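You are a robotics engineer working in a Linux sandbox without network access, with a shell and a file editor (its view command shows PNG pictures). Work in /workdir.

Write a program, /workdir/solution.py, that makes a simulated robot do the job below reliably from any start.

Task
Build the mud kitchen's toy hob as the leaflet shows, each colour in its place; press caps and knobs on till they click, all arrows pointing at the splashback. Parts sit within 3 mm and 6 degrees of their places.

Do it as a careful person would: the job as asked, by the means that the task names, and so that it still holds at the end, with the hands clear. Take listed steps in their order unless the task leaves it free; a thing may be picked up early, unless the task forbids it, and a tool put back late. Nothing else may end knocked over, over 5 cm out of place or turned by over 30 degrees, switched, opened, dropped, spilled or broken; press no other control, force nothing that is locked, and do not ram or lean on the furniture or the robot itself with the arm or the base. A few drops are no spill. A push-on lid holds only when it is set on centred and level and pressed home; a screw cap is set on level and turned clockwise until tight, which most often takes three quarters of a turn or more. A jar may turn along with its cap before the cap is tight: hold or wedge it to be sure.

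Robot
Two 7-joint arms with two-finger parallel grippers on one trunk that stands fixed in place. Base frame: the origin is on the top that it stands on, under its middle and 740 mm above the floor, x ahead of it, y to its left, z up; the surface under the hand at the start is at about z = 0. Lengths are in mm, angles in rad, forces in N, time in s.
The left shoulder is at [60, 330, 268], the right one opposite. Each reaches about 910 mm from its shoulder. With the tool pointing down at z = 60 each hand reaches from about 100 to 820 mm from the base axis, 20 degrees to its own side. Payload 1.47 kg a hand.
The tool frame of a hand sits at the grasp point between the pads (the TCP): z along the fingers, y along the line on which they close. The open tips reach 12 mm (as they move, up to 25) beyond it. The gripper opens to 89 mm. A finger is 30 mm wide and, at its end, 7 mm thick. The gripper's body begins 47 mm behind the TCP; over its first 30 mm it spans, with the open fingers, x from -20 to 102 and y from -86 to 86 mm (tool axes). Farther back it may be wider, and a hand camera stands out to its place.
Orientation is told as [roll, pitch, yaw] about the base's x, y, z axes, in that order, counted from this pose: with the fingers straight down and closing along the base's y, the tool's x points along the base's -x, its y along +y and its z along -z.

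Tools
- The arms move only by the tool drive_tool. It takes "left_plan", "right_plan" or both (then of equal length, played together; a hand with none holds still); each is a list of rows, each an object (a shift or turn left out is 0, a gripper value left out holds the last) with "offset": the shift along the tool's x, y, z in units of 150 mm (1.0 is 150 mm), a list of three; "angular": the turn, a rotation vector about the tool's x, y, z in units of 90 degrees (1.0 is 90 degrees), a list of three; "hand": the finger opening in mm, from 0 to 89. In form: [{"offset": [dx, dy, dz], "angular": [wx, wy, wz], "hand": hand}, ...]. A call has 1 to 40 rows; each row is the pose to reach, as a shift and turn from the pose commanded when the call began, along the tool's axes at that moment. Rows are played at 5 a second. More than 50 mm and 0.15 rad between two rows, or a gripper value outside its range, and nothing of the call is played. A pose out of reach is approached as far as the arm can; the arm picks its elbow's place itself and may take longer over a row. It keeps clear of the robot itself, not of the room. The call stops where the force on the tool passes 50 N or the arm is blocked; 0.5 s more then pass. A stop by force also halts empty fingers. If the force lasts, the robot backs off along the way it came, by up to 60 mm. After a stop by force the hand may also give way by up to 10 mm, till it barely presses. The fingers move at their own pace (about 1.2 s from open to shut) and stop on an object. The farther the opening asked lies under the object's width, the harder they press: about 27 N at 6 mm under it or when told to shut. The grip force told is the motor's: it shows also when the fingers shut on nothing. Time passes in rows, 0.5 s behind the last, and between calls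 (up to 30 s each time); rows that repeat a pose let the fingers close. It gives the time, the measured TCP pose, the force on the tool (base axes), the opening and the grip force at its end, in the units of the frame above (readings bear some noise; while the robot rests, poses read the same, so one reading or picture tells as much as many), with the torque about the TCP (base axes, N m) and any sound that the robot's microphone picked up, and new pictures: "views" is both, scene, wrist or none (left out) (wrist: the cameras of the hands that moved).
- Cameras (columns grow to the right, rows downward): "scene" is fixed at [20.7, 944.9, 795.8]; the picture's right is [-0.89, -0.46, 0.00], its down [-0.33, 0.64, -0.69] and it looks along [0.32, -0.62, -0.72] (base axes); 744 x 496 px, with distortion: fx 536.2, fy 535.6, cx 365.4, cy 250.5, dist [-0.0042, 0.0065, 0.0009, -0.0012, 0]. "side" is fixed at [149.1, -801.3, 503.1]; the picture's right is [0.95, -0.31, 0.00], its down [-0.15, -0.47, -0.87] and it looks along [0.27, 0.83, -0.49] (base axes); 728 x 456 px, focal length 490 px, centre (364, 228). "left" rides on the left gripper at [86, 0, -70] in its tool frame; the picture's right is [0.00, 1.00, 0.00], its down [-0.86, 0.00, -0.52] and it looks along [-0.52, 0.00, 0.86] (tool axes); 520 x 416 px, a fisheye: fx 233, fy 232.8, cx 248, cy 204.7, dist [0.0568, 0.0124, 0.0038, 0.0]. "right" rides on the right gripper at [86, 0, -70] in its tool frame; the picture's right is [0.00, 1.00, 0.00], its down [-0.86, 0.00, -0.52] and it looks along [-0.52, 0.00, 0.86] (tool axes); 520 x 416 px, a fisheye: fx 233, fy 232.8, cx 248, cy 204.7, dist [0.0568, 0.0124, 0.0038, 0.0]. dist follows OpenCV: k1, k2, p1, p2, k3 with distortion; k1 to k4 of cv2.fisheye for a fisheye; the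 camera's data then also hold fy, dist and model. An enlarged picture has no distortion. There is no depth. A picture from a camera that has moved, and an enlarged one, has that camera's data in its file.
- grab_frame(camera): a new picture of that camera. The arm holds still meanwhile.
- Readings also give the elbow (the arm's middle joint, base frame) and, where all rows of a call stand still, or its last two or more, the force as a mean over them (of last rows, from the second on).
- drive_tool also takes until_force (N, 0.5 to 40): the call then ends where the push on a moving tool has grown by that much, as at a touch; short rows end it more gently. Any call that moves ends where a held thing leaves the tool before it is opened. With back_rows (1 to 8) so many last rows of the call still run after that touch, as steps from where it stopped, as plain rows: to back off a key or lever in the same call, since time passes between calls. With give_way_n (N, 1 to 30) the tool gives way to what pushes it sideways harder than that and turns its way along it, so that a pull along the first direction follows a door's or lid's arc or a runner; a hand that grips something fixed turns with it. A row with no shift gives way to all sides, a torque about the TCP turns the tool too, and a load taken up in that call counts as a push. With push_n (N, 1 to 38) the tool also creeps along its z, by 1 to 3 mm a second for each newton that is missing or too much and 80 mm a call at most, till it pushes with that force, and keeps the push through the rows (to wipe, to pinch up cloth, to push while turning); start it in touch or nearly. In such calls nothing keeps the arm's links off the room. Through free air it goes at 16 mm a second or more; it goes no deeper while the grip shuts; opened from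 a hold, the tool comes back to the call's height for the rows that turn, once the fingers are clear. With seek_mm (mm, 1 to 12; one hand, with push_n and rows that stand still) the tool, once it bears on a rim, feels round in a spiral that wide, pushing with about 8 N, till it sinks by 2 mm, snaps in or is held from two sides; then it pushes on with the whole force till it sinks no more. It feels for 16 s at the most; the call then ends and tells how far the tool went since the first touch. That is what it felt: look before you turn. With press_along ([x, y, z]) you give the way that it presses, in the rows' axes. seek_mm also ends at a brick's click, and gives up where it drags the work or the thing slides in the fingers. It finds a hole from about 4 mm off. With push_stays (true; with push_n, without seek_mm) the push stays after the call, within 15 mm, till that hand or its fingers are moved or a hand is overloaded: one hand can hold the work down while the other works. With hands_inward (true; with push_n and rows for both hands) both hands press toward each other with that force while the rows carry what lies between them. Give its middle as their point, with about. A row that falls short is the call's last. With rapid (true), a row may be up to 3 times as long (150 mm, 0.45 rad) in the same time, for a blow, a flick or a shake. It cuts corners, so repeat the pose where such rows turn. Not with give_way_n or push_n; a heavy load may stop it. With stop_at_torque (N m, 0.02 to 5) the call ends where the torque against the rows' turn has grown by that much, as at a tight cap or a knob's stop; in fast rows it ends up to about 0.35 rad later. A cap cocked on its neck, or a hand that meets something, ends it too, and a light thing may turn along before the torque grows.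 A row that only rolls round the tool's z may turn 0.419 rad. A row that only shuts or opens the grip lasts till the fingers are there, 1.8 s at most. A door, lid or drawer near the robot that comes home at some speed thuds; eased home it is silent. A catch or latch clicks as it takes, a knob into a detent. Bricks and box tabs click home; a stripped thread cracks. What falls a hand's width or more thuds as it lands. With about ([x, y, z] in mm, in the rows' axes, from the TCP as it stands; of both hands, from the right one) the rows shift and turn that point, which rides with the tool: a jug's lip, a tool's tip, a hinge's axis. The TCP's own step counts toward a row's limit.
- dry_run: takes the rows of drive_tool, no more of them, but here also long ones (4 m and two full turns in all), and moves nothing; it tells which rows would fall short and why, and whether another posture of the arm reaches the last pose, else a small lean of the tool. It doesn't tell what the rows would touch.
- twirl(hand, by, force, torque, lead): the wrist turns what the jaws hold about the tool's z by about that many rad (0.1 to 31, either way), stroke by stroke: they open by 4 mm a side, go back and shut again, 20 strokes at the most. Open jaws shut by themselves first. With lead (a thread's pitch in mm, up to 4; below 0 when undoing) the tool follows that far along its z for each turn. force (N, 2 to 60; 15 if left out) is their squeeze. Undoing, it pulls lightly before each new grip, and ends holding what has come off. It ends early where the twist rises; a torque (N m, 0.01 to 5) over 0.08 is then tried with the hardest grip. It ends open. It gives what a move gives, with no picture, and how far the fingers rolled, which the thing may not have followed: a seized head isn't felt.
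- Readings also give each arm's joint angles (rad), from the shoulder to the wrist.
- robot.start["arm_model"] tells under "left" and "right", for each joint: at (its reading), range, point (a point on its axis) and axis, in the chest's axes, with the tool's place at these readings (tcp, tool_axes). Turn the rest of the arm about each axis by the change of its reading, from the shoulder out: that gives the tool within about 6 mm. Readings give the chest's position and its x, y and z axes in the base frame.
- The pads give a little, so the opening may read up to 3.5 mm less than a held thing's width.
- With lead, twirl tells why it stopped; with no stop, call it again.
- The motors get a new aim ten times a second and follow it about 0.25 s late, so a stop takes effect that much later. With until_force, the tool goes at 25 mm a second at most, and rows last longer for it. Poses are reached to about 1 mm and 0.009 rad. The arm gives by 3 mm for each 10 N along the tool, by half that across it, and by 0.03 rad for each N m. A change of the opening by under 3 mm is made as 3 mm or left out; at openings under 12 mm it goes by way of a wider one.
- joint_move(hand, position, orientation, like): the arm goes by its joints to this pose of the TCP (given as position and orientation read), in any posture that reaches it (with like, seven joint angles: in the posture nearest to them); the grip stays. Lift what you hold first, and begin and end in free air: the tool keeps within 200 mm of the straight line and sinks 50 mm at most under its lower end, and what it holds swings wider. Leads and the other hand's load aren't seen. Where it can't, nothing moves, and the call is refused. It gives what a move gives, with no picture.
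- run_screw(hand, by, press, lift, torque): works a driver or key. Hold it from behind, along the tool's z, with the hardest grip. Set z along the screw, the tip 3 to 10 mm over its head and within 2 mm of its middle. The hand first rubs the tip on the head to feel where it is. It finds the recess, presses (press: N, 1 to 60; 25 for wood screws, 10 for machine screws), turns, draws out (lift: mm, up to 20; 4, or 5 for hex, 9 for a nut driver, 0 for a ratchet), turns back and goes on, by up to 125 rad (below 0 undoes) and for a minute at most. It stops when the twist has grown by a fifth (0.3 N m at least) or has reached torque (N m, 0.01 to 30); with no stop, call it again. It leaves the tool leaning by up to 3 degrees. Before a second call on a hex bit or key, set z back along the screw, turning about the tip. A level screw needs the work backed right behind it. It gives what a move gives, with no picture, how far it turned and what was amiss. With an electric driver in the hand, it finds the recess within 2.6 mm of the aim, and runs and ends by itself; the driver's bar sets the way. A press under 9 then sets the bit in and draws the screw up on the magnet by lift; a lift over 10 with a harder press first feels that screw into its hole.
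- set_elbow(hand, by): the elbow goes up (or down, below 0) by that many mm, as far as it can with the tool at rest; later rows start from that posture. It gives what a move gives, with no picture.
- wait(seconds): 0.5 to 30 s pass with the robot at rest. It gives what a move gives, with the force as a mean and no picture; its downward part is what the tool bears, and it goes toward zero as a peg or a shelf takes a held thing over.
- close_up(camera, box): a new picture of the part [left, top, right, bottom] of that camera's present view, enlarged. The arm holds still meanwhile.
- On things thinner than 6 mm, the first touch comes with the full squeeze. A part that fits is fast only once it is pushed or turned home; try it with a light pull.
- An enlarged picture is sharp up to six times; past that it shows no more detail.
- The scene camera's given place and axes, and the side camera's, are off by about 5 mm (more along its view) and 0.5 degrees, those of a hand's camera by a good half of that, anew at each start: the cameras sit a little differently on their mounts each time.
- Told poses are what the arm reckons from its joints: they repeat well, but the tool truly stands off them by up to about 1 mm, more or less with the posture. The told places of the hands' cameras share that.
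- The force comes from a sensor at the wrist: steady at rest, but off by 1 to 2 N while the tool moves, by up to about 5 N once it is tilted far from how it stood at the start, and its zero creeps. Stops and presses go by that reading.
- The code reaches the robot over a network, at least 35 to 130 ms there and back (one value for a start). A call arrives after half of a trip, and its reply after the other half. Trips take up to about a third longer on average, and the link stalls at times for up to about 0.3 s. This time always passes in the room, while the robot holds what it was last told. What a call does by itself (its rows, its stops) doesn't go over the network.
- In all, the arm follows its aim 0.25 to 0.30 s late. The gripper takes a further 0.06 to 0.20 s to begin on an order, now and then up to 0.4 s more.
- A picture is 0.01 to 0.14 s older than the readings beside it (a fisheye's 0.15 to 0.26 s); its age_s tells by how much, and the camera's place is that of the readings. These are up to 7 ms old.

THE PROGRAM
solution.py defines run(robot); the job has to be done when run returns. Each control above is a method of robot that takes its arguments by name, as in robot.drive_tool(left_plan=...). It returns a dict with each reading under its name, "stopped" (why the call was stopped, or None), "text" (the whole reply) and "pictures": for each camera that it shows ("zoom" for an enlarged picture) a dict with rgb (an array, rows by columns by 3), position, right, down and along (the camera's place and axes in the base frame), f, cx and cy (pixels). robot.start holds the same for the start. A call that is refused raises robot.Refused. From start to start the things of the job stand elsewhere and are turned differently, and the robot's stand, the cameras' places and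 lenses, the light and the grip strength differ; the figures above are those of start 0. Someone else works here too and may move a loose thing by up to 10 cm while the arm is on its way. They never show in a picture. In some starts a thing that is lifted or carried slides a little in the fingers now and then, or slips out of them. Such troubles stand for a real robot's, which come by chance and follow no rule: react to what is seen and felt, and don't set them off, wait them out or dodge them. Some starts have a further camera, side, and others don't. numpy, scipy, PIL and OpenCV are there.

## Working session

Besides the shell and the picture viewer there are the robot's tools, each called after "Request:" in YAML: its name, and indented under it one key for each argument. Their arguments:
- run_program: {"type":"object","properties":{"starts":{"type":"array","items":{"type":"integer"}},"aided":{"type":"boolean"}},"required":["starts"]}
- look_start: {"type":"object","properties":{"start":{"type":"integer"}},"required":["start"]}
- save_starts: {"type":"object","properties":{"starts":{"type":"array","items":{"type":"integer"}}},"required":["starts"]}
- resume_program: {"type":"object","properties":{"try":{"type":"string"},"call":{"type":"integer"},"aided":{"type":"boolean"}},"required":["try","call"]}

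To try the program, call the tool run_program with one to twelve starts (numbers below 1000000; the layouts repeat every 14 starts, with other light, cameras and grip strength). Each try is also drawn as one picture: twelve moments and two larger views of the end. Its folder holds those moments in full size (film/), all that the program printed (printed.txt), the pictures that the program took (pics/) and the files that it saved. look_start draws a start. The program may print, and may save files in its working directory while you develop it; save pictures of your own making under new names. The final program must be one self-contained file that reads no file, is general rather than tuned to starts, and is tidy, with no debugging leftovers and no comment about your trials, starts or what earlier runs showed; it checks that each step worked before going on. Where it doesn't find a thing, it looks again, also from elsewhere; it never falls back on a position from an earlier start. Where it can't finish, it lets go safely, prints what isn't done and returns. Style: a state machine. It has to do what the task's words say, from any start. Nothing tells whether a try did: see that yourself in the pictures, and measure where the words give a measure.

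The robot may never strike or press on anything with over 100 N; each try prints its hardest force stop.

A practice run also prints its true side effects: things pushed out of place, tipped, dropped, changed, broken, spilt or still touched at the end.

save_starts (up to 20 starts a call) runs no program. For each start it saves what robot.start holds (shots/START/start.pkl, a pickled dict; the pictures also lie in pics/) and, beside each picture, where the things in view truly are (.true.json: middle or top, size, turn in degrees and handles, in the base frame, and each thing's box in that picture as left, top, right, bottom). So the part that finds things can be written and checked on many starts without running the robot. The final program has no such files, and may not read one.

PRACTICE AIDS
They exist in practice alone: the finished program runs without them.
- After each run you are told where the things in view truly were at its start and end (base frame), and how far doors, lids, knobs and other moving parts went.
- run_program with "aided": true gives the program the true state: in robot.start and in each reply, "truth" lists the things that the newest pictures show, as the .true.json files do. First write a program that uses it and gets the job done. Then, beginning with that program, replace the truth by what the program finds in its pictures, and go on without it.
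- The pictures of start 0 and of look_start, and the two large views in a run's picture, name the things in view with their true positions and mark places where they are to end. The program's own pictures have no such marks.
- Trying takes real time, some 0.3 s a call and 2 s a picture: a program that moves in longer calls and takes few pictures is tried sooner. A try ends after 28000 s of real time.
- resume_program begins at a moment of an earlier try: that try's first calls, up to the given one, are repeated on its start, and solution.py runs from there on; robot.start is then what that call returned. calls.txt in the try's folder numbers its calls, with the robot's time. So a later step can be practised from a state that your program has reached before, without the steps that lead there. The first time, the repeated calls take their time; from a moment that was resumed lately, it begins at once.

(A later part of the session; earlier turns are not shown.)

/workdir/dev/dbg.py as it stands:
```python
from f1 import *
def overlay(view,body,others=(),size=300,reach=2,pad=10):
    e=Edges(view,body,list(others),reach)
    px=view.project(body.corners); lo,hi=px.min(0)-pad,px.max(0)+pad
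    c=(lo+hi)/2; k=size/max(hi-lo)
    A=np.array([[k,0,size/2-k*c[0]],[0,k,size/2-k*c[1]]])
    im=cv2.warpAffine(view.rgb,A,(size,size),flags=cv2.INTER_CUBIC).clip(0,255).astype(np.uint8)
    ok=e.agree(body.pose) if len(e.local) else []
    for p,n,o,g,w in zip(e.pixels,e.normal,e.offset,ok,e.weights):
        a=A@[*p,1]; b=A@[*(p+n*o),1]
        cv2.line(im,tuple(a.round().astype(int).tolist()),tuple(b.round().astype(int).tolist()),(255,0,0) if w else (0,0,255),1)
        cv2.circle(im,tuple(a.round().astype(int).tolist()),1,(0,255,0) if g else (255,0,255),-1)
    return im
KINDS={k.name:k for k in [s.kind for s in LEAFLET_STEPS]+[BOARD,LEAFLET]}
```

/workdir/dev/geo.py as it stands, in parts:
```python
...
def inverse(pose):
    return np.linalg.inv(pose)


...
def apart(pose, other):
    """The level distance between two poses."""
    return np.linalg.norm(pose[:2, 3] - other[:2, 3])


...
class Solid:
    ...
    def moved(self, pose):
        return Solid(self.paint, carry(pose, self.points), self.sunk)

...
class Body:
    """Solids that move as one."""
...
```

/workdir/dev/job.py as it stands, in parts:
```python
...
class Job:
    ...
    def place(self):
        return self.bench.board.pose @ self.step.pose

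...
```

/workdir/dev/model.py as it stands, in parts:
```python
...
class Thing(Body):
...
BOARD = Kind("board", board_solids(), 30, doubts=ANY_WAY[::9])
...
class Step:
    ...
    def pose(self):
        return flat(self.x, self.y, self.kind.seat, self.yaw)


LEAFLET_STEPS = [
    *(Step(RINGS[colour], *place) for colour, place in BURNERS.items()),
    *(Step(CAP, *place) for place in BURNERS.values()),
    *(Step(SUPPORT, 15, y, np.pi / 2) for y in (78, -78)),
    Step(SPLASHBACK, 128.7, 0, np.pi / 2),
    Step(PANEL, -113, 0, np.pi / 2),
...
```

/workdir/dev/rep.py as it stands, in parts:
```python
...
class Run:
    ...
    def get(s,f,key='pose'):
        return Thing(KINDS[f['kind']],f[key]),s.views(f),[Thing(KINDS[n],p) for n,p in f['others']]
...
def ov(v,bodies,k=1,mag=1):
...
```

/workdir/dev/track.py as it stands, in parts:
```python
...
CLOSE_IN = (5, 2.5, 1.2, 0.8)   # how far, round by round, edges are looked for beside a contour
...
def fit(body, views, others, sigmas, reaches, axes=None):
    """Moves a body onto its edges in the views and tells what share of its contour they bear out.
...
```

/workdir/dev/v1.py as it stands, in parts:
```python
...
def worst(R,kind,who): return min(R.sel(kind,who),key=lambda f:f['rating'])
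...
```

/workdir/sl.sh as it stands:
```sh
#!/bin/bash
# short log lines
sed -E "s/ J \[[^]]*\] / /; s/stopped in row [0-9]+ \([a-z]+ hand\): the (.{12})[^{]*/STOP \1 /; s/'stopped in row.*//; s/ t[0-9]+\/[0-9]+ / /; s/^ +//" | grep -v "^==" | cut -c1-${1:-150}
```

Request:
run_program:
  starts: [308,311,300,302]

```text
start 308: the program ran to its end; ended at 1095 s after 728 calls; force stops 0; side effects: none; picture: runs/027_start308/film.png
truly, at the start (base frame, mm): toy hob board middle [398.0, 143.0, 33.0], turned -89.0 degrees; red burner ring middle [515.0, -74.0, 7.0], turned -99.0 degrees; blue burner ring middle [587.0, 360.0, 7.0], turned 123.0 degrees; yellow burner ring middle [316.0, 686.0, 7.0], turned 176.0 degrees; green burner ring middle [258.0, -141.0, 7.0], turned 122.0 degrees; black pan support middle [450.0, 485.0, 24.0], turned -91.0 degrees; black pan support middle [403.0, -193.0, 24.0], turned -91.0 degrees; white knob panel middle [391.0, 583.0, 6.0], turned 1.0 degrees; red knob collar middle [195.0, -345.0, 4.0], turned -157.0 degrees; blue knob collar middle [92.0, 432.0, 4.0], turned 141.0 degrees; yellow knob collar middle [225.0, 445.0, 4.0], turned 143.0 degrees; green knob collar middle [123.0, -59.0, 4.0], turned 145.0 degrees; teal splashback middle [454.0, -337.0, 41.0], turned 17.0 degrees; black burner cap middle [208.0, 237.0, 7.0], turned -101.0 degrees; black burner cap middle [209.0, 42.0, 7.0], turned -87.0 degrees; black burner cap middle [310.0, -57.0, 7.0], turned -96.0 degrees
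truly, at the end (base frame, mm): toy hob board middle [398.0, 143.0, 33.0], turned -89.0 degrees; red burner ring middle [365.0, 220.0, 41.0], turned -55.0 degrees; blue burner ring middle [457.0, 223.0, 41.0], turned 107.0 degrees; yellow burner ring middle [461.0, 66.0, 41.0], turned 93.0 degrees; green burner ring middle [369.0, 64.0, 41.0], turned 126.0 degrees; black pan support middle [411.0, 222.0, 49.0], turned 91.0 degrees; black pan support middle [415.0, 66.0, 49.0], turned -88.0 degrees; white knob panel middle [284.0, 140.0, 40.0], turned -89.0 degrees; red knob collar middle [282.0, 248.0, 50.0], turned -156.0 degrees; blue knob collar middle [283.0, 176.0, 50.0], turned 75.0 degrees; yellow knob collar middle [286.0, 105.0, 50.0], turned 106.0 degrees; green knob collar middle [288.0, 33.0, 50.0], turned -145.0 degrees; teal splashback middle [526.0, 147.0, 55.0], turned 91.0 degrees; black burner cap middle [365.0, 220.0, 54.0], turned -112.0 degrees; black burner cap middle [369.0, 64.0, 54.0], turned -138.0 degrees; black burner cap middle [461.0, 67.0, 54.0], turned -40.0 degrees
cap: it doesn't sit true
cap: it isn't level over its place
The hob is built.

start 311: the program ran to its end; ended at 1062 s after 715 calls; force stops 0; side effects: none; picture: runs/027_start311/film.png
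truly, at the start (base frame, mm): toy hob board middle [404.0, 152.0, 33.0], turned -90.0 degrees; red burner ring middle [595.0, -69.0, 7.0], turned -101.0 degrees; blue burner ring middle [434.0, 357.0, 7.0], turned -83.0 degrees; yellow burner ring middle [565.0, 362.0, 7.0], turned -89.0 degrees; green burner ring middle [437.0, -87.0, 7.0], turned -128.0 degrees; black pan support middle [479.0, 487.0, 24.0], turned -82.0 degrees; black pan support middle [461.0, -212.0, 24.0], turned -84.0 degrees; white knob panel middle [360.0, 646.0, 6.0], turned 170.0 degrees; red knob collar middle [112.0, -185.0, 4.0], turned 46.0 degrees; blue knob collar middle [89.0, 217.0, 4.0], turned -52.0 degrees; yellow knob collar middle [166.0, 324.0, 4.0], turned -50.0 degrees; green knob collar middle [211.0, 127.0, 4.0], turned -179.0 degrees; teal splashback middle [327.0, -318.0, 41.0], turned 5.0 degrees; black burner cap middle [240.0, 374.0, 7.0], turned 179.0 degrees; black burner cap middle [206.0, -23.0, 7.0], turned 90.0 degrees; black burner cap middle [366.0, -96.0, 7.0], turned 177.0 degrees
truly, at the end (base frame, mm): toy hob board middle [400.0, 152.0, 33.0], turned -89.0 degrees; red burner ring middle [368.0, 230.0, 41.0], turned -34.0 degrees; blue burner ring middle [461.0, 231.0, 41.0], turned -175.0 degrees; yellow burner ring middle [463.0, 75.0, 41.0], turned -163.0 degrees; green burner ring middle [370.0, 73.0, 41.0], turned -130.0 degrees; black pan support middle [415.0, 230.0, 49.0], turned 91.0 degrees; black pan support middle [416.0, 75.0, 49.0], turned -89.0 degrees; white knob panel middle [287.0, 151.0, 40.0], turned 91.0 degrees; red knob collar middle [286.0, 258.0, 50.0], turned -36.0 degrees; blue knob collar middle [287.0, 186.0,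 50.0], turned 28.0 degrees; yellow knob collar middle [287.0, 114.0, 50.0], turned -63.0 degrees; green knob collar middle [289.0, 42.0, 50.0], turned -178.0 degrees; teal splashback middle [529.0, 155.0, 55.0], turned -89.0 degrees; black burner cap middle [368.0, 229.0, 54.0], turned 144.0 degrees; black burner cap middle [370.0, 73.0, 56.0], turned 118.0 degrees; black burner cap middle [462.0, 75.0, 54.0], turned -154.0 degrees
splashback: it doesn't go down
The hob is built.

start 300: the program ran to its end; ended at 1053 s after 736 calls; force stops 0; side effects: none; picture: runs/027_start300/film.png
truly, at the start (base frame, mm): toy hob board middle [381.0, -245.0, 33.0], turned -88.0 degrees; red burner ring middle [520.0, -481.0, 7.0], turned -103.0 degrees; blue burner ring middle [21.0, -87.0, 7.0], turned -78.0 degrees; yellow burner ring middle [93.0, -190.0, 7.0], turned 114.0 degrees; green burner ring middle [428.0, -463.0, 7.0], turned -79.0 degrees; black pan support middle [444.0, 85.0, 24.0], turned -100.0 degrees; black pan support middle [464.0, -600.0, 24.0], turned -91.0 degrees; white knob panel middle [578.0, 232.0, 6.0], turned 178.0 degrees; red knob collar middle [187.0, -688.0, 4.0], turned -120.0 degrees; blue knob collar middle [291.0, 175.0, 4.0], turned 29.0 degrees; yellow knob collar middle [254.0, 47.0, 4.0], turned -93.0 degrees; green knob collar middle [174.0, -513.0, 4.0], turned -32.0 degrees; teal splashback middle [436.0, -725.0, 41.0], turned 1.0 degrees; black burner cap middle [244.0, -26.0, 7.0], turned -138.0 degrees; black burner cap middle [151.0, -409.0, 7.0], turned -98.0 degrees; black burner cap middle [340.0, -473.0, 7.0], turned -104.0 degrees
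truly, at the end (base frame, mm): toy hob board middle [381.0, -246.0, 33.0], turned -87.0 degrees; red burner ring middle [347.0, -169.0, 41.0], turned -12.0 degrees; blue burner ring middle [439.0, -165.0, 41.0], turned -112.0 degrees; yellow burner ring middle [446.0, -321.0, 41.0], turned 44.0 degrees; green burner ring middle [354.0, -325.0, 41.0], turned -23.0 degrees; black pan support middle [393.0, -167.0, 49.0], turned -88.0 degrees; black pan support middle [400.0, -323.0, 49.0], turned 92.0 degrees; white knob panel middle [269.0, -251.0, 40.0], turned 93.0 degrees; red knob collar middle [264.0, -143.0, 50.0], turned -44.0 degrees; blue knob collar middle [267.0, -214.0, 50.0], turned -34.0 degrees; yellow knob collar middle [270.0, -287.0, 50.0], turned -151.0 degrees; green knob collar middle [273.0, -359.0, 50.0], turned 24.0 degrees; teal splashback middle [510.0, -239.0, 55.0], turned -87.0 degrees; black burner cap middle [347.0, -169.0, 54.0], turned 130.0 degrees; black burner cap middle [354.0, -325.0, 54.0], turned -103.0 degrees; black burner cap middle [446.0, -321.0, 56.0], turned -76.0 degrees
cap: the fingers didn't get round it
cap: not where it was seen
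The hob is built.

start 302: the program ran to its end; ended at 925 s after 678 calls; force stops 0; side effects: none; picture: runs/027_start302/film.png
truly, at the start (base frame, mm): toy hob board middle [421.0, 232.0, 33.0], turned -92.0 degrees; red burner ring middle [496.0, 21.0, 7.0], turned -2.0 degrees; blue burner ring middle [425.0, 465.0, 7.0], turned -8.0 degrees; yellow burner ring middle [568.0, 462.0, 7.0], turned 13.0 degrees; green burner ring middle [401.0, 19.0, 7.0], turned -85.0 degrees; black pan support middle [500.0, 584.0, 24.0], turned -91.0 degrees; black pan support middle [450.0, -85.0, 24.0], turned -89.0 degrees; white knob panel middle [437.0, 722.0, 6.0], turned -168.0 degrees; red knob collar middle [202.0, 141.0, 4.0], turned 148.0 degrees; blue knob collar middle [92.0, 608.0, 4.0], turned 42.0 degrees; yellow knob collar middle [207.0, 320.0, 4.0], turned -2.0 degrees; green knob collar middle [234.0, -165.0, 4.0], turned 9.0 degrees; teal splashback middle [499.0, -192.0, 41.0], turned -3.0 degrees; black burner cap middle [104.0, 438.0, 7.0], turned 112.0 degrees; black burner cap middle [263.0, 3.0, 7.0], turned 68.0 degrees; black burner cap middle [331.0, 11.0, 7.0], turned 80.0 degrees
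truly, at the end (base frame, mm): toy hob board middle [421.0, 233.0, 33.0], turned -92.0 degrees; red burner ring middle [394.0, 312.0, 41.0], turned 78.0 degrees; blue burner ring middle [486.0, 308.0, 41.0], turned -59.0 degrees; yellow burner ring middle [480.0, 152.0, 41.0], turned -87.0 degrees; green burner ring middle [387.0, 156.0, 41.0], turned -37.0 degrees; black pan support middle [440.0, 310.0, 49.0], turned 88.0 degrees; black pan support middle [433.0, 154.0, 49.0], turned -92.0 degrees; white knob panel middle [309.0, 237.0, 40.0], turned 88.0 degrees; red knob collar middle [313.0, 345.0, 50.0], turned -168.0 degrees; blue knob collar middle [310.0, 273.0, 50.0], turned -47.0 degrees; yellow knob collar middle [307.0, 201.0, 50.0], turned -22.0 degrees; green knob collar middle [304.0, 129.0, 50.0], turned -33.0 degrees; teal splashback middle [550.0, 228.0, 55.0], turned -92.0 degrees; black burner cap middle [393.0, 312.0, 54.0], turned 41.0 degrees; black burner cap middle [387.0, 156.0, 54.0], turned 90.0 degrees; black burner cap middle [479.0, 152.0, 56.0], turned 89.0 degrees
The hob is built.
```

```bash
cd /workdir && ./sum.sh 027 | cut -c1-190
```

```text
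027_start300 t1053/1363 min ratings {'look': 0.03, 'board': 0.55, 'in': 0.86, 'check': 0.77} press T17 T15 T0 T16 T1 T1 T17 T17
  389:cap: the fingers didn't get round it
  397:cap: not where it was seen
  596:splashback seek [-1.9, 0.7, -7.2]
  884:knob seek [-0.8, -0.9, -8.6]
  941:knob seek [0.4, -1.4, 0.2]
027_start302 t925/1257 min ratings {'look': 0.9, 'board': 0.71, 'in': 0.72, 'check': 0.78} press T16 T15 T1 T16 T17 T18 T16 T15
  807:knob slid 0.93 (0.2 -0.3 -3.0|0.1 -0.8 -0.1)
  821:knob check 0.91 (0.4 -0.3 2.5|-0.0 0.4 -0.3)
  869:knob seek [-0.5, -0.9, 0.1]
027_start308 t1095/1377 min ratings {'look': 0.74, 'board': 0.68, 'in': 0.69, 'check': 0.72} press T16 T14 T13 T15 T17 T16 T15 T15
  405:cap check 0.88 (-0.7 -0.1 0.9|-1.1 4.6 -30.1)
  406:cap: it doesn't sit true
  425:cap slid 0.87 (0.4 -0.2 1.3|-0.1 -4.6 0.0)
  427:cap: it isn't level over its place
  448:cap check 0.87 (0.0 -0.1 1.8|-2.1 3.0 -50.1)
  875:knob check 0.91 (0.8 -0.2 2.5|0.1 0.4 0.0)
  925:knob seek [-0.3, 0.4, -7.3]
027_start311 t1062/1402 min ratings {'look': 0.88, 'board': 0.76, 'in': 0.75, 'check': 0.79} press T17 T15 T13 T0 T17 T17 T0 T15
  246:cap check 0.8 (0.3 -0.4 2.3|-0.3 -1.4 -30.0)
  443:pan support slid 0.96 (-1.5 -0.3 -6.2|-0.1 -0.2 -0.1)
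  560:splashback seek [-4.2, -3.0, -0.3]
  564:splashback: it doesn't go down
  580:splashback seek [-3.3, 5.2, -7.8]
  949:knob check 0.97 (0.3 -0.4 2.4|0.0 0.2 -0.1)
```

```bash
cd /workdir && grep -n "^pressed True \[ *-\?[0-9.]* *-\?[0-9.]* *[01]\.[0-9]* *\]" -B4 -A8 runs/027_start302/log.txt | ./sl.sh 200 | head -20; echo; grep -n "^pressed" -B9 runs/027_start302/log.txt | head -10 | ./sl.sh 200
```

```text
354-   #261 drive l n4  [479.4, 151.2, 141.9] F [0.4, -0.1, 0.2] g 0.0 22.4  
355-   #262 drive l n1  [479.3, 151.6, 141.6] F [0.1, 0.0, -0.2] g 0.0 21.2  
356-   #263 drive l n5  [479.1, 151.2, 95.3] F [0.3, -0.2, -0.1] g 0.0 22.2  
357-   #264 drive l n8 {'until_force': 4} [479.9, 151.3, 86.6] F [0.3, -0.4, 1.1] g 0.0 22.6 STOP force on the {'heard': 'snap', 
358:pressed True [ 0.  -0.2  1.2] 0.0
359-   #265 drive l n3  [479.5, 151.5, 96.6] F [-0.1, -0.3, 0.1] g 0.0 22.2  
360-   #266 drive l n3  [479.3, 151.5, 141.0] F [-0.1, -0.2, 0.2] g 0.0 22.0  
361-   #267 drive l n1  [479.3, 151.6, 140.8] F [0.0, -0.1, 0.0] g 60.0 0.0  
362-== check
363-   #268 drive l n2  [479.1, 151.5, 141.7] F [0.2, 0.1, 0.1] g 60.0 0.0  
364-   #271 drive l n4  [498.1, 197.8, 140.7] F [0.3, 0.1, 0.1] g 60.0 0.0  
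365-board 0.94 (421.5 232.0 0.3|-0.1 0.1 -2.4)
366-check 0.94 (0.2 -0.7 1.8|-0.3 -0.9 10.0)

245-board 0.9 (421.9 231.3 0.3|-0.2 0.0 -2.4)
246-check 0.87 (0.2 0.0 1.6|-1.3 2.4 -70.1)
247-== press
248-   #181 drive l n3  [397.4, 311.5, 145.3] F [0.3, -0.3, 0.1] g 0.0 8.8  
249-   #182 drive l n1  [397.4, 311.2, 145.2] F [0.4, -0.3, -0.1] g 0.0 23.0  
250-   #183 drive l n6  [394.9, 310.3, 95.5] F [0.3, 0.0, 0.3] g 0.0 23.0  
251-   #184 drive l n9 {'until_force': 4} [395.5, 310.2, 86.6] F [0.3, -0.1, 0.7] g 0.0 22.5 STOP force on the {
252-   #185 drive l n2  [395.7, 310.2, 86.3] F [-3.5, 0.0, 9.7] g 0.0 21.8  
253-   #186 drive l n2  [395.9, 310.1, 85.5] F [-5.9, 0.6, 17.2] g 0.0 21.8  {'heard': 'snap'}
254:pressed True [-6.2  0.6 16.9] -1.1
```

```bash
cd /workdir && sed -n 548,590p runs/027_start311/log.txt | ./sl.sh 170 | grep -v "^board"; grep -n "knob seek" /dev/null; sed -n 874,888p runs/027_start300/log.txt | ./sl.sh 170;  sed -n 932,945p runs/027_start300/log.txt | ./sl.sh 170
```

```text
#390 drive l n7  [533.8, 151.7, 153.1] F [-0.1, -0.3, -1.9] g 12.0 25.5  
#391 drive l n10 {'until_force': 8} [533.1, 151.6, 109.7] F [0.0, -0.5, -1.9] g 12.0 25.1  
in hand 0.8 (0.0 0.1 -0.0|-0.0 -0.4 -0.1)
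#393 drive l n3  [532.0, 150.8, 103.1] F [0.0, -0.3, -1.8] g 12.0 26.0  
#394 drive l n13 {'until_force': 5} [533.0, 150.8, 94.2] F [-0.1, -0.4, -0.1] g 12.0 25.4 STOP force on the {
touch (0.7 0.5 8.6|0.1 -0.3 0.0)
#395 drive l n2  [533.1, 151.1, 95.7] F [0.3, -0.4, -2.0] g 12.0 25.4  
#396 drive l n9 {'until_force': 8} [533.5, 150.3, 94.2] F [0.1, -0.5, -0.4] g 12.0 25.3 STOP force on the {
touch (1.0 0.5 8.6|-0.3 -0.1 -0.0)
#397 drive l n3 {'push_n': 6, 'seek_mm': 4} [529.2, 147.4, 94.0] F [-0.1, -1.0, 0.2] g 12.0 25.2 stopped in row 3 (left hand): it sank and bears again, or is held from tw
#398 drive l n8 {'until_force': 5} [529.2, 147.4, 93.9] F [-0.1, -0.3, -0.1] g 12.0 25.2 STOP force on the {
touch (3.1 -0.5 8.5|2.6 0.7 -0.1)
#399 drive l n4  [529.3, 146.9, 107.7] F [0.0, -0.6, -1.9] g 12.0 24.9  
!!!! it doesn't go down
#400 drive l n7  [487.7, 151.7, 154.9] F [0.0, -0.5, -1.9] g 12.0 25.3  
#402 drive l n6  [531.5, 151.4, 153.1] F [-0.1, -0.6, -1.8] g 12.0 25.5  
#403 drive l n10 {'until_force': 8} [532.0, 151.4, 110.0] F [-0.2, -0.5, -2.0] g 12.0 25.1  
in hand 0.81 (-0.0 0.0 0.5|-0.0 -1.9 -0.1)
#405 drive l n3  [532.1, 148.2, 103.8] F [1.0, -0.4, 0.0] g 12.0 25.3  
#406 drive l n13 {'until_force': 5} [532.0, 148.8, 93.2] F [0.5, -0.1, 0.5] g 12.0 24.4 STOP force on the {
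touch (0.2 0.5 7.4|0.1 -0.3 0.1)
#407 drive l n2  [532.3, 148.4, 95.0] F [1.5, -0.6, -2.1] g 12.0 25.6  
#408 drive l n8 {'until_force': 8} [532.1, 149.2, 93.5] F [-0.2, -0.3, 0.0] g 12.0 25.6 STOP force on the {
touch (-0.3 0.4 7.7|-0.0 -0.2 0.2)
#409 drive l n3 {'push_n': 6, 'seek_mm': 4} [528.8, 154.3, 85.6] F [-0.2, -1.0, 0.5] g 12.0 25.8 stopped in row 3 (left hand): it sank and bears again, or is held from tw
#410 drive l n4 {'until_force': 5} [528.7, 154.3, 85.6] F [-0.5, -0.5, 0.0] g 12.0 25.7 STOP force on the {
touch (-7.9 -2.8 -0.0|0.2 2.0 1.0)
#411 drive l n1  [528.7, 154.3, 85.5] F [-0.2, -0.4, -0.4] g 24.4 0.2  
#412 drive l n4  [528.7, 154.3, 109.7] F [-0.3, -0.6, -0.6] g 24.4 0.0  
#413 drive l n3  [528.5, 154.7, 149.7] F [-0.3, -0.5, -0.6] g 60.4 0.0  
#414 drive l n2  [528.5, 154.6, 149.5] F [-0.2, -0.5, -0.6] g 60.4 0.0  
#416 drive l n3  [478.3, 153.7, 149.5] F [-0.2, -0.6, -0.6] g 60.4 0.1  
in hand 0.92 (-0.4 0.2 0.2|-0.1 -0.3 0.1)
board 0.79 (381.5 -243.9 0.9|-0.6 -0.0 2.7)
#620 drive r n3  [267.4, -212.6, 108.5] F [-0.3, 0.1, -0.6] g 11.9 23.8  
#621 drive r n10 {'until_force': 5} [267.4, -213.1, 102.6] F [-0.5, -0.1, -0.5] g 11.9 23.0 STOP force on the {
touch (-0.0 -0.7 8.7|-0.2 -0.1 -0.0)
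#622 drive r n2  [268.3, -212.7, 104.7] F [-0.5, 0.2, -0.8] g 11.9 23.8  
#623 drive r n8 {'until_force': 8} [268.1, -212.7, 103.6] F [-0.8, -0.6, 0.1] g 11.9 23.7 STOP force on the {
touch (0.6 -0.3 9.7|-0.2 -0.0 -0.0)
#624 drive r n3 {'push_n': 6, 'seek_mm': 4} [266.9, -213.4, 94.9] F [-0.2, -0.4, 0.3] g 11.9 23.5 stopped in row 3 (right hand): it sank and bears again, or is held from 
#625 drive r n4 {'until_force': 5} [267.0, -213.4, 94.9] F [-0.6, -0.3, 0.7] g 11.9 23.7 STOP force on the {
touch (-0.4 -1.0 1.0|-0.2 -0.1 -0.0)
#626 drive r n1  [266.9, -213.4, 94.8] F [-0.3, -0.4, 0.0] g 24.1 0.1  
in hand 0.94 (0.2 -0.1 -0.2|0.1 -0.6 0.1)
board 0.55 (379.8 -244.3 0.0|-0.2 0.2 2.4)
#662 drive r n3  [274.1, -284.8, 112.2] F [-0.1, -0.4, -0.4] g 11.9 27.6  
#663 drive r n10 {'until_force': 5} [274.6, -285.3, 104.9] F [-0.2, -0.8, -0.7] g 11.9 28.2 STOP force on the {
touch (0.3 -1.0 7.7|0.1 -0.2 0.1)
#664 drive r n2  [274.4, -284.1, 106.9] F [-0.2, -0.2, -0.7] g 11.9 27.1  
#665 drive r n8 {'until_force': 8} [274.7, -285.3, 104.8] F [-0.2, -0.9, -0.6] g 11.9 27.6 STOP force on the {
touch (0.4 -1.0 7.6|0.1 -0.2 0.1)
#666 drive r n3 {'push_n': 6, 'seek_mm': 4} [275.2, -286.3, 97.9] F [-0.1, -2.3, 1.2] g 11.9 27.5 stopped in row 3 (right hand): it sank and bears again, or is held from 
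#667 drive r n3 {'until_force': 5} [275.3, -286.1, 97.9] F [-0.5, -0.7, 0.8] g 11.9 28.0 STOP force on the {
touch (0.8 -1.8 0.7|0.2 0.1 0.7)
#668 drive r n1  [275.3, -286.1, 97.8] F [-0.5, -0.2, -0.6] g 24.1 0.1  
```

```bash
cd /workdir && for d in runs/027_*; do grep -E "^(board|#####)" $d/log.txt | awk '/^#####/{printf "| %s", substr($2,1,2) " "} /^board/{printf "%d ", $2*100}'; echo; done; cat dev/rep.py dev/v1.py
```

```text
| re 97 97 98 | bl 99 99 99 | ye 97 92 82 | gr 85 83 91 | ca 92 93 96 96 | ca 97 98 91 90 | ca 96 98 97 97 | ca | ca 93 92 93 94 | pa 96 95 97 | pa 95 92 96 | sp 96 93 91 | kn 87 83 84 | re 91 90 82 | bl 83 81 80 | ye 87 83 78 | gr 91 83 86 | kn 88 86 91 90 | kn 85 79 88 92 | kn 77 55 88 84 | kn 89 94 94 93 
| re 94 90 96 | bl 98 93 98 | ye 98 98 89 | gr 90 89 93 | ca 91 91 90 90 | ca 96 92 97 96 | ca 96 97 92 94 | ca 96 96 98 98 | pa 98 98 95 | pa 95 79 95 | sp 97 97 95 | kn 95 91 85 | re 88 88 83 | bl 80 83 79 | ye 84 83 71 | gr 86 90 86 | kn 86 88 90 90 | kn 81 83 93 86 | kn 80 79 95 94 | kn 91 94 97 96 
| re 95 95 96 | bl 97 95 96 | ye 98 99 89 | gr 94 92 94 | ca 91 90 95 95 | ca 95 95 96 95 | ca 93 96 92 91 | ca 97 95 98 97 95 96 95 97 97 | pa 91 93 93 | pa 97 93 93 | sp 92 92 85 | kn 94 90 81 | re 81 78 83 | bl 74 68 77 | ye 80 79 88 | gr 90 85 84 | kn 88 90 90 92 | kn 81 84 93 91 | kn 86 83 93 93 | kn 87 81 90 90 
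| re 95 95 98 | bl 96 97 97 | ye 98 98 89 | gr 94 91 94 | ca 92 92 97 97 | ca 95 96 97 97 | ca 96 97 94 96 | ca 98 96 99 99 | pa 97 97 98 | pa 89 92 93 | sp 95 95 96 95 82 | kn 87 85 83 | re 80 78 78 | bl 80 78 78 | ye 82 77 81 | gr 88 87 85 | kn 86 89 90 81 | kn 76 81 90 91 | kn 82 84 93 93 | kn 90 89 96 97 
from dbg import *
import pickle
class Run:
    def __init__(s,name):
        s.dir=glob.glob(f'/workdir/runs/{name}*')[0]; s.fits=pickle.load(open(s.dir+'/fits.pkl','rb'))
        s.files=[f for f in sorted(glob.glob(s.dir+'/pics/*.png'),key=lambda f:int(os.path.basename(f).split('_')[0])) if not os.path.basename(f).startswith('000')]
    def views(s,f):
        out=[]
        for n,pose,tool,gap in f['views']:
            v=View(load(s.files[n-1])); v.pose=pose; v.hand=[Body(gripper_solids(gap,1.5),tool)]; out.append(v)
        return out
    def get(s,f,key='pose'):
        return Thing(KINDS[f['kind']],f[key]),s.views(f),[Thing(KINDS[n],p) for n,p in f['others']]
    def sel(s,kind,who): return [f for f in s.fits if kind in (f['kind'] or '') and f['who']==who]
def ov(v,bodies,k=1,mag=1):
    im=cv2.resize(v.rgb,None,fx=k,fy=k,interpolation=cv2.INTER_CUBIC).clip(0,255).astype(np.uint8)
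    for b,o in bodies:
        e=Edges(v,b,o,2); ok=e.agree(b.pose) if len(e.local) else []
        for p,n,f,g,w in zip(e.pixels,e.normal,e.offset,ok,e.weights):
            a=((p+.5)*k-.5).round().astype(int).tolist(); c=((p+n*f*mag+.5)*k-.5).round().astype(int).tolist()
            cv2.line(im,a,c,(255,0,0) if w else (0,0,255)); cv2.circle(im,a,1,(0,255,0) if g else (255,0,255),-1)
    return im
from rep import *
def tile(R,f,size=300,key='pose'):
    b,vs,o=R.get(f,key); v=vs[-1]
    return cv2.resize(ov(v,[(b,o)],k=size/v.rgb.shape[1]),(size,size))
def worst(R,kind,who): return min(R.sel(kind,who),key=lambda f:f['rating'])
if __name__=='__main__':
    T=[]
    R=Run('019_start284'); T.append(tile(R,R.sel('blue ring','line_up')[0]))
    R=Run('019_start295'); T.append(tile(R,R.sel('yellow ring','check')[0]))
    f=worst(R,'cap','check'); print(f['rating']); T.append(tile(R,f))
    R=Run('019_start289'); f=worst(R,'cap','check'); print(f['rating']); T.append(tile(R,f))
    cv2.imwrite('/tmp/a.png',np.hstack(T)[...,::-1])
```

```bash
cd /workdir/dev && cat > /tmp/q.py <<'E'
import sys; sys.path.insert(0,'/workdir/dev')
from v1 import *
R=Run('027_start300'); f=worst(R,'board','sight_place'); b,vs,o=R.get(f); print(f['rating'],len(vs))
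T=[cv2.resize(ov(v,[(b,o)],k=416/v.rgb.shape[0]),(460 if v.fisheye else 416,416)) for v in vs]
cv2.imwrite('/tmp/a.png',np.hstack(T)[...,::-1])
E
python3 /tmp/q.py
```

```text
0.5459770114942529 3
```

View /tmp/a.png

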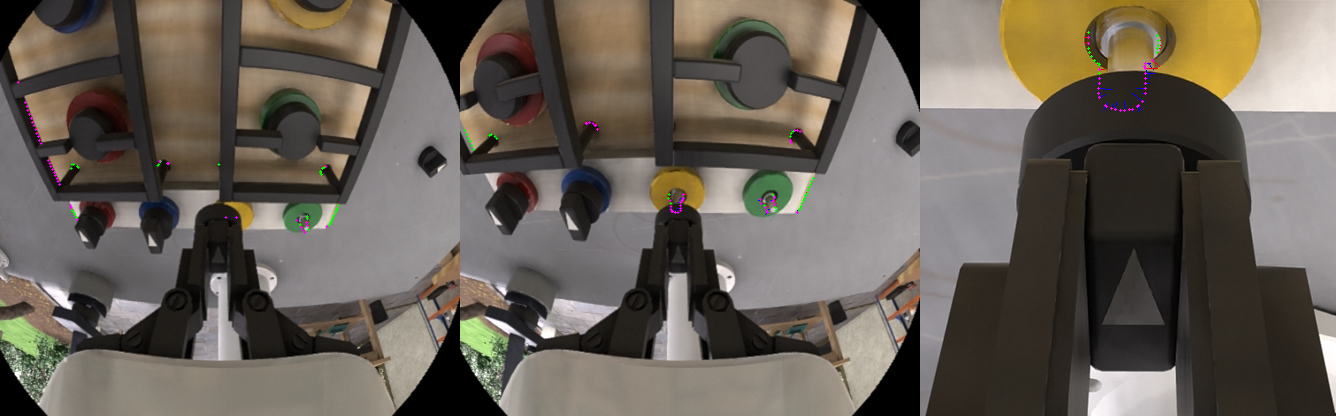

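```bash
cd /workdir/dev && cat > m12.py <<'E'
from rep import *
import time
np.set_printoptions(precision=1,suppress=True)
for name in sys.argv[1:]:
    R=Run(name); row=[]; T=[0,0]
    for i,f in enumerate(R.fits):
        if f['who']!='sight_place' or R.fits[i-1]['who']!='line_up': continue
        g=R.fits[i-1]; b,vs,o=R.get(f,'before'); held=inverse(g['views'][-1][2])@g['pose']
        for v in vs: v.hand.append(Body(KINDS[g['kind']].solids,v.hand[0].pose@held))
        mounted=[t for t in o if t.place[2]>19 and apart(t.pose,b.pose)<200]; rest=[t for t in o if t not in mounted]
        step=min(LEAFLET_STEPS,key=lambda s:apart(b.pose@s.pose,g['pose']))
        t0=time.time(); a=Thing(BOARD,b.pose); ra=fit(a,vs,o,(10,10,1.5,.004,.004,.05),CLOSE_IN); t1=time.time()
        hob=Body(BOARD.solids+[s.moved(inverse(b.pose)@t.pose) for t in mounted for s in t.solids],b.pose); t2=time.time()
        rh=fit(hob,vs,rest,(10,10,1.5,.004,.004,.05),CLOSE_IN[:3])
        D=hob.pose@inverse(b.pose); c=Thing(BOARD,hob.pose)
        fit(c,vs,rest+[Thing(t.kind,D@t.pose) for t in mounted],(1,1,1,.003,.003,.005),CLOSE_IN[2:]); T[0]+=t1-t0; T[1]+=time.time()-t2
        P=lambda x:(x.pose@step.pose)[:2,3]
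        row.append('%s %d/%d %.1f %.1f'%(g['kind'][-4:],ra*100,rh*100,np.linalg.norm(P(hob)-P(a)),np.linalg.norm(P(c)-P(a))))
    print(name,np.round(T),' | '.join(row[3:]))
E
python3 m12.py 027_start300 027_start308
```

```text
027_start300 [2. 5.] ring 82/87 0.5 0.0 | cap 93/94 0.2 0.0 | cap 98/97 0.1 0.0 | cap 97/95 0.1 0.0 | cap 91/91 0.5 0.0 | port 95/94 0.1 0.0 | port 92/90 0.3 0.0 | back 92/91 0.2 0.0 | anel 87/89 0.4 0.0 | llar 90/93 0.3 0.0 | llar 80/90 1.0 0.7 | llar 83/89 0.5 0.1 | llar 83/89 0.4 0.3 | knob 86/93 0.3 0.1 | knob 78/89 1.1 0.8 | knob 54/83 1.6 1.3 | knob 94/89 0.8 0.1Traceback (most recent call last):
  File "/workdir/dev/m12.py", line 9, in <module>
    for v in vs: v.hand.append(Body(KINDS[g['kind']].solids,v.hand[0].pose@held))
                                    ~~~~~^^^^^^^^^^^
KeyError: None
```

```bash
cd /workdir/dev && sed -i "s/or R.fits\[i-1\]\['who'\]!='line_up'/or R.fits[i-1]['who']!='line_up' or not R.fits[i-1]['kind']/; s/'%s %d\/%d %.1f %.1f'%(g\['kind'\]\[-4:\],ra\*100,rh\*100,np.linalg.norm(P(hob)-P(a)),np.linalg.norm(P(c)-P(a)))/'%s %d\/%d %s %s'%(g['kind'][-4:],ra*100,rh*100,P(hob)-P(a),P(c)-P(a))/; s/row\[3:\]/row[-4:]/" m12.py && python3 m12.py 027_start300 027_start308 027_start302 027_start311; cd ..; for s in 300 308 302 311; do grep -E "^(#####|touch|check)" runs/027_start$s/log.txt | awk '/^##### knob \(/{k=1;printf "| "} k&&/^touch/{printf "t%s,%s,%s ",$2,$3,substr($4,1,3)} k&&/^check/{printf "c%s,%s ",$3,$4}'; echo; done
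```

```text
027_start300 [2. 4.] knob 86/93 [-0.   0.3] [0.  0.1] | knob 78/89 [-0.2 -1.1] [-0.4 -0.7] | knob 54/83 [ 1.2 -1.1] [ 0.7 -1.1] | knob 94/89 [-0.2 -0.7] [ 0.1 -0. ]
027_start308 [2. 5.] knob 90/91 [-0.5 -0.5] [-0.  0.] | knob 83/87 [-0.3 -0.7] [ 0.1 -0.1] | knob 83/85 [0.4 0.3] [0.1 0.4] | knob 80/82 [-0.4  0.5] [0.  0.1]
027_start302 [2. 4.] knob 88/92 [ 0.1 -0.4] [-0.1 -0.2] | knob 83/89 [-0.2 -0.6] [-0.3 -0.1] | knob 78/90 [-0.7 -1.2] [-0.2 -0.5] | knob 94/90 [-0.5 -0.8] [ 0.5 -0.7]
027_start311 [2. 5.] knob 89/91 [ 0.5 -0.2] [ 0.  -0.3] | knob 81/86 [ 0.4 -0.3] [-0.  -0.1] | knob 84/87 [0.4 0.7] [0.7 1.3] | knob 88/88 [-0.4  0.7] [-0.5  0.5]
| t(0.3,0.4,1.3 c(0.2,-0.5 c(0.3,-0.1 | t(-0.0,-0.7,8.7 t(0.6,-0.3,9.7 t(-0.4,-1.0,1.0 c(0.2,-0.1 c(0.1,0.0 | t(0.3,-1.0,7.7 t(0.4,-1.0,7.6 t(0.8,-1.8,0.7 c(-1.3,0.4 c(0.2,-0.1 | t(-0.6,-0.1,7.9 t(-0.5,-0.6,0.9 c(0.2,-0.6 c(0.8,-0.0 
| t(-0.1,-0.0,1.2 c(0.8,-0.2 c(0.5,-0.5 | t(-0.1,-0.1,1.3 c(0.8,-0.2 c(0.4,-0.2 | t(0.5,0.3,8.9 t(0.4,0.2,8.5 t(0.4,0.0,1.2 c(0.8,-0.8 c(0.6,0.1 | t(-0.5,0.0,2.2 c(-0.5,0.3 c(-0.2,0.3 
| t(-0.2,0.1,9.3 t(-0.2,-0.2,1.3 c(0.5,-0.3 c(0.3,-0.4 | t(-0.1,-0.2,1.0 c(0.4,-0.3 c(0.3,-0.2 | t(-0.7,-0.8,7.7 t(-0.8,-0.4,8.5 t(-0.6,-1.3,0.7 c(0.2,-0.6 c(0.4,-0.1 | t(0.2,-0.4,0.9 c(0.6,-0.3 c(-0.0,-0.4 
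| t(-0.1,-0.6,8.4 t(0.1,-0.6,1.4 c(0.3,-0.3 c(-0.3,-0.4 | t(0.2,-0.3,8.5 t(0.4,-0.5,1.4 c(0.2,-0.3 c(0.1,-0.6 | t(-0.0,0.3,1.8 c(0.2,-1.1 c(0.3,-0.4 | t(-0.1,-0.5,11. t(-0.3,0.4,2.7 c(0.1,-0.4 c(0.0,-0.3 
```

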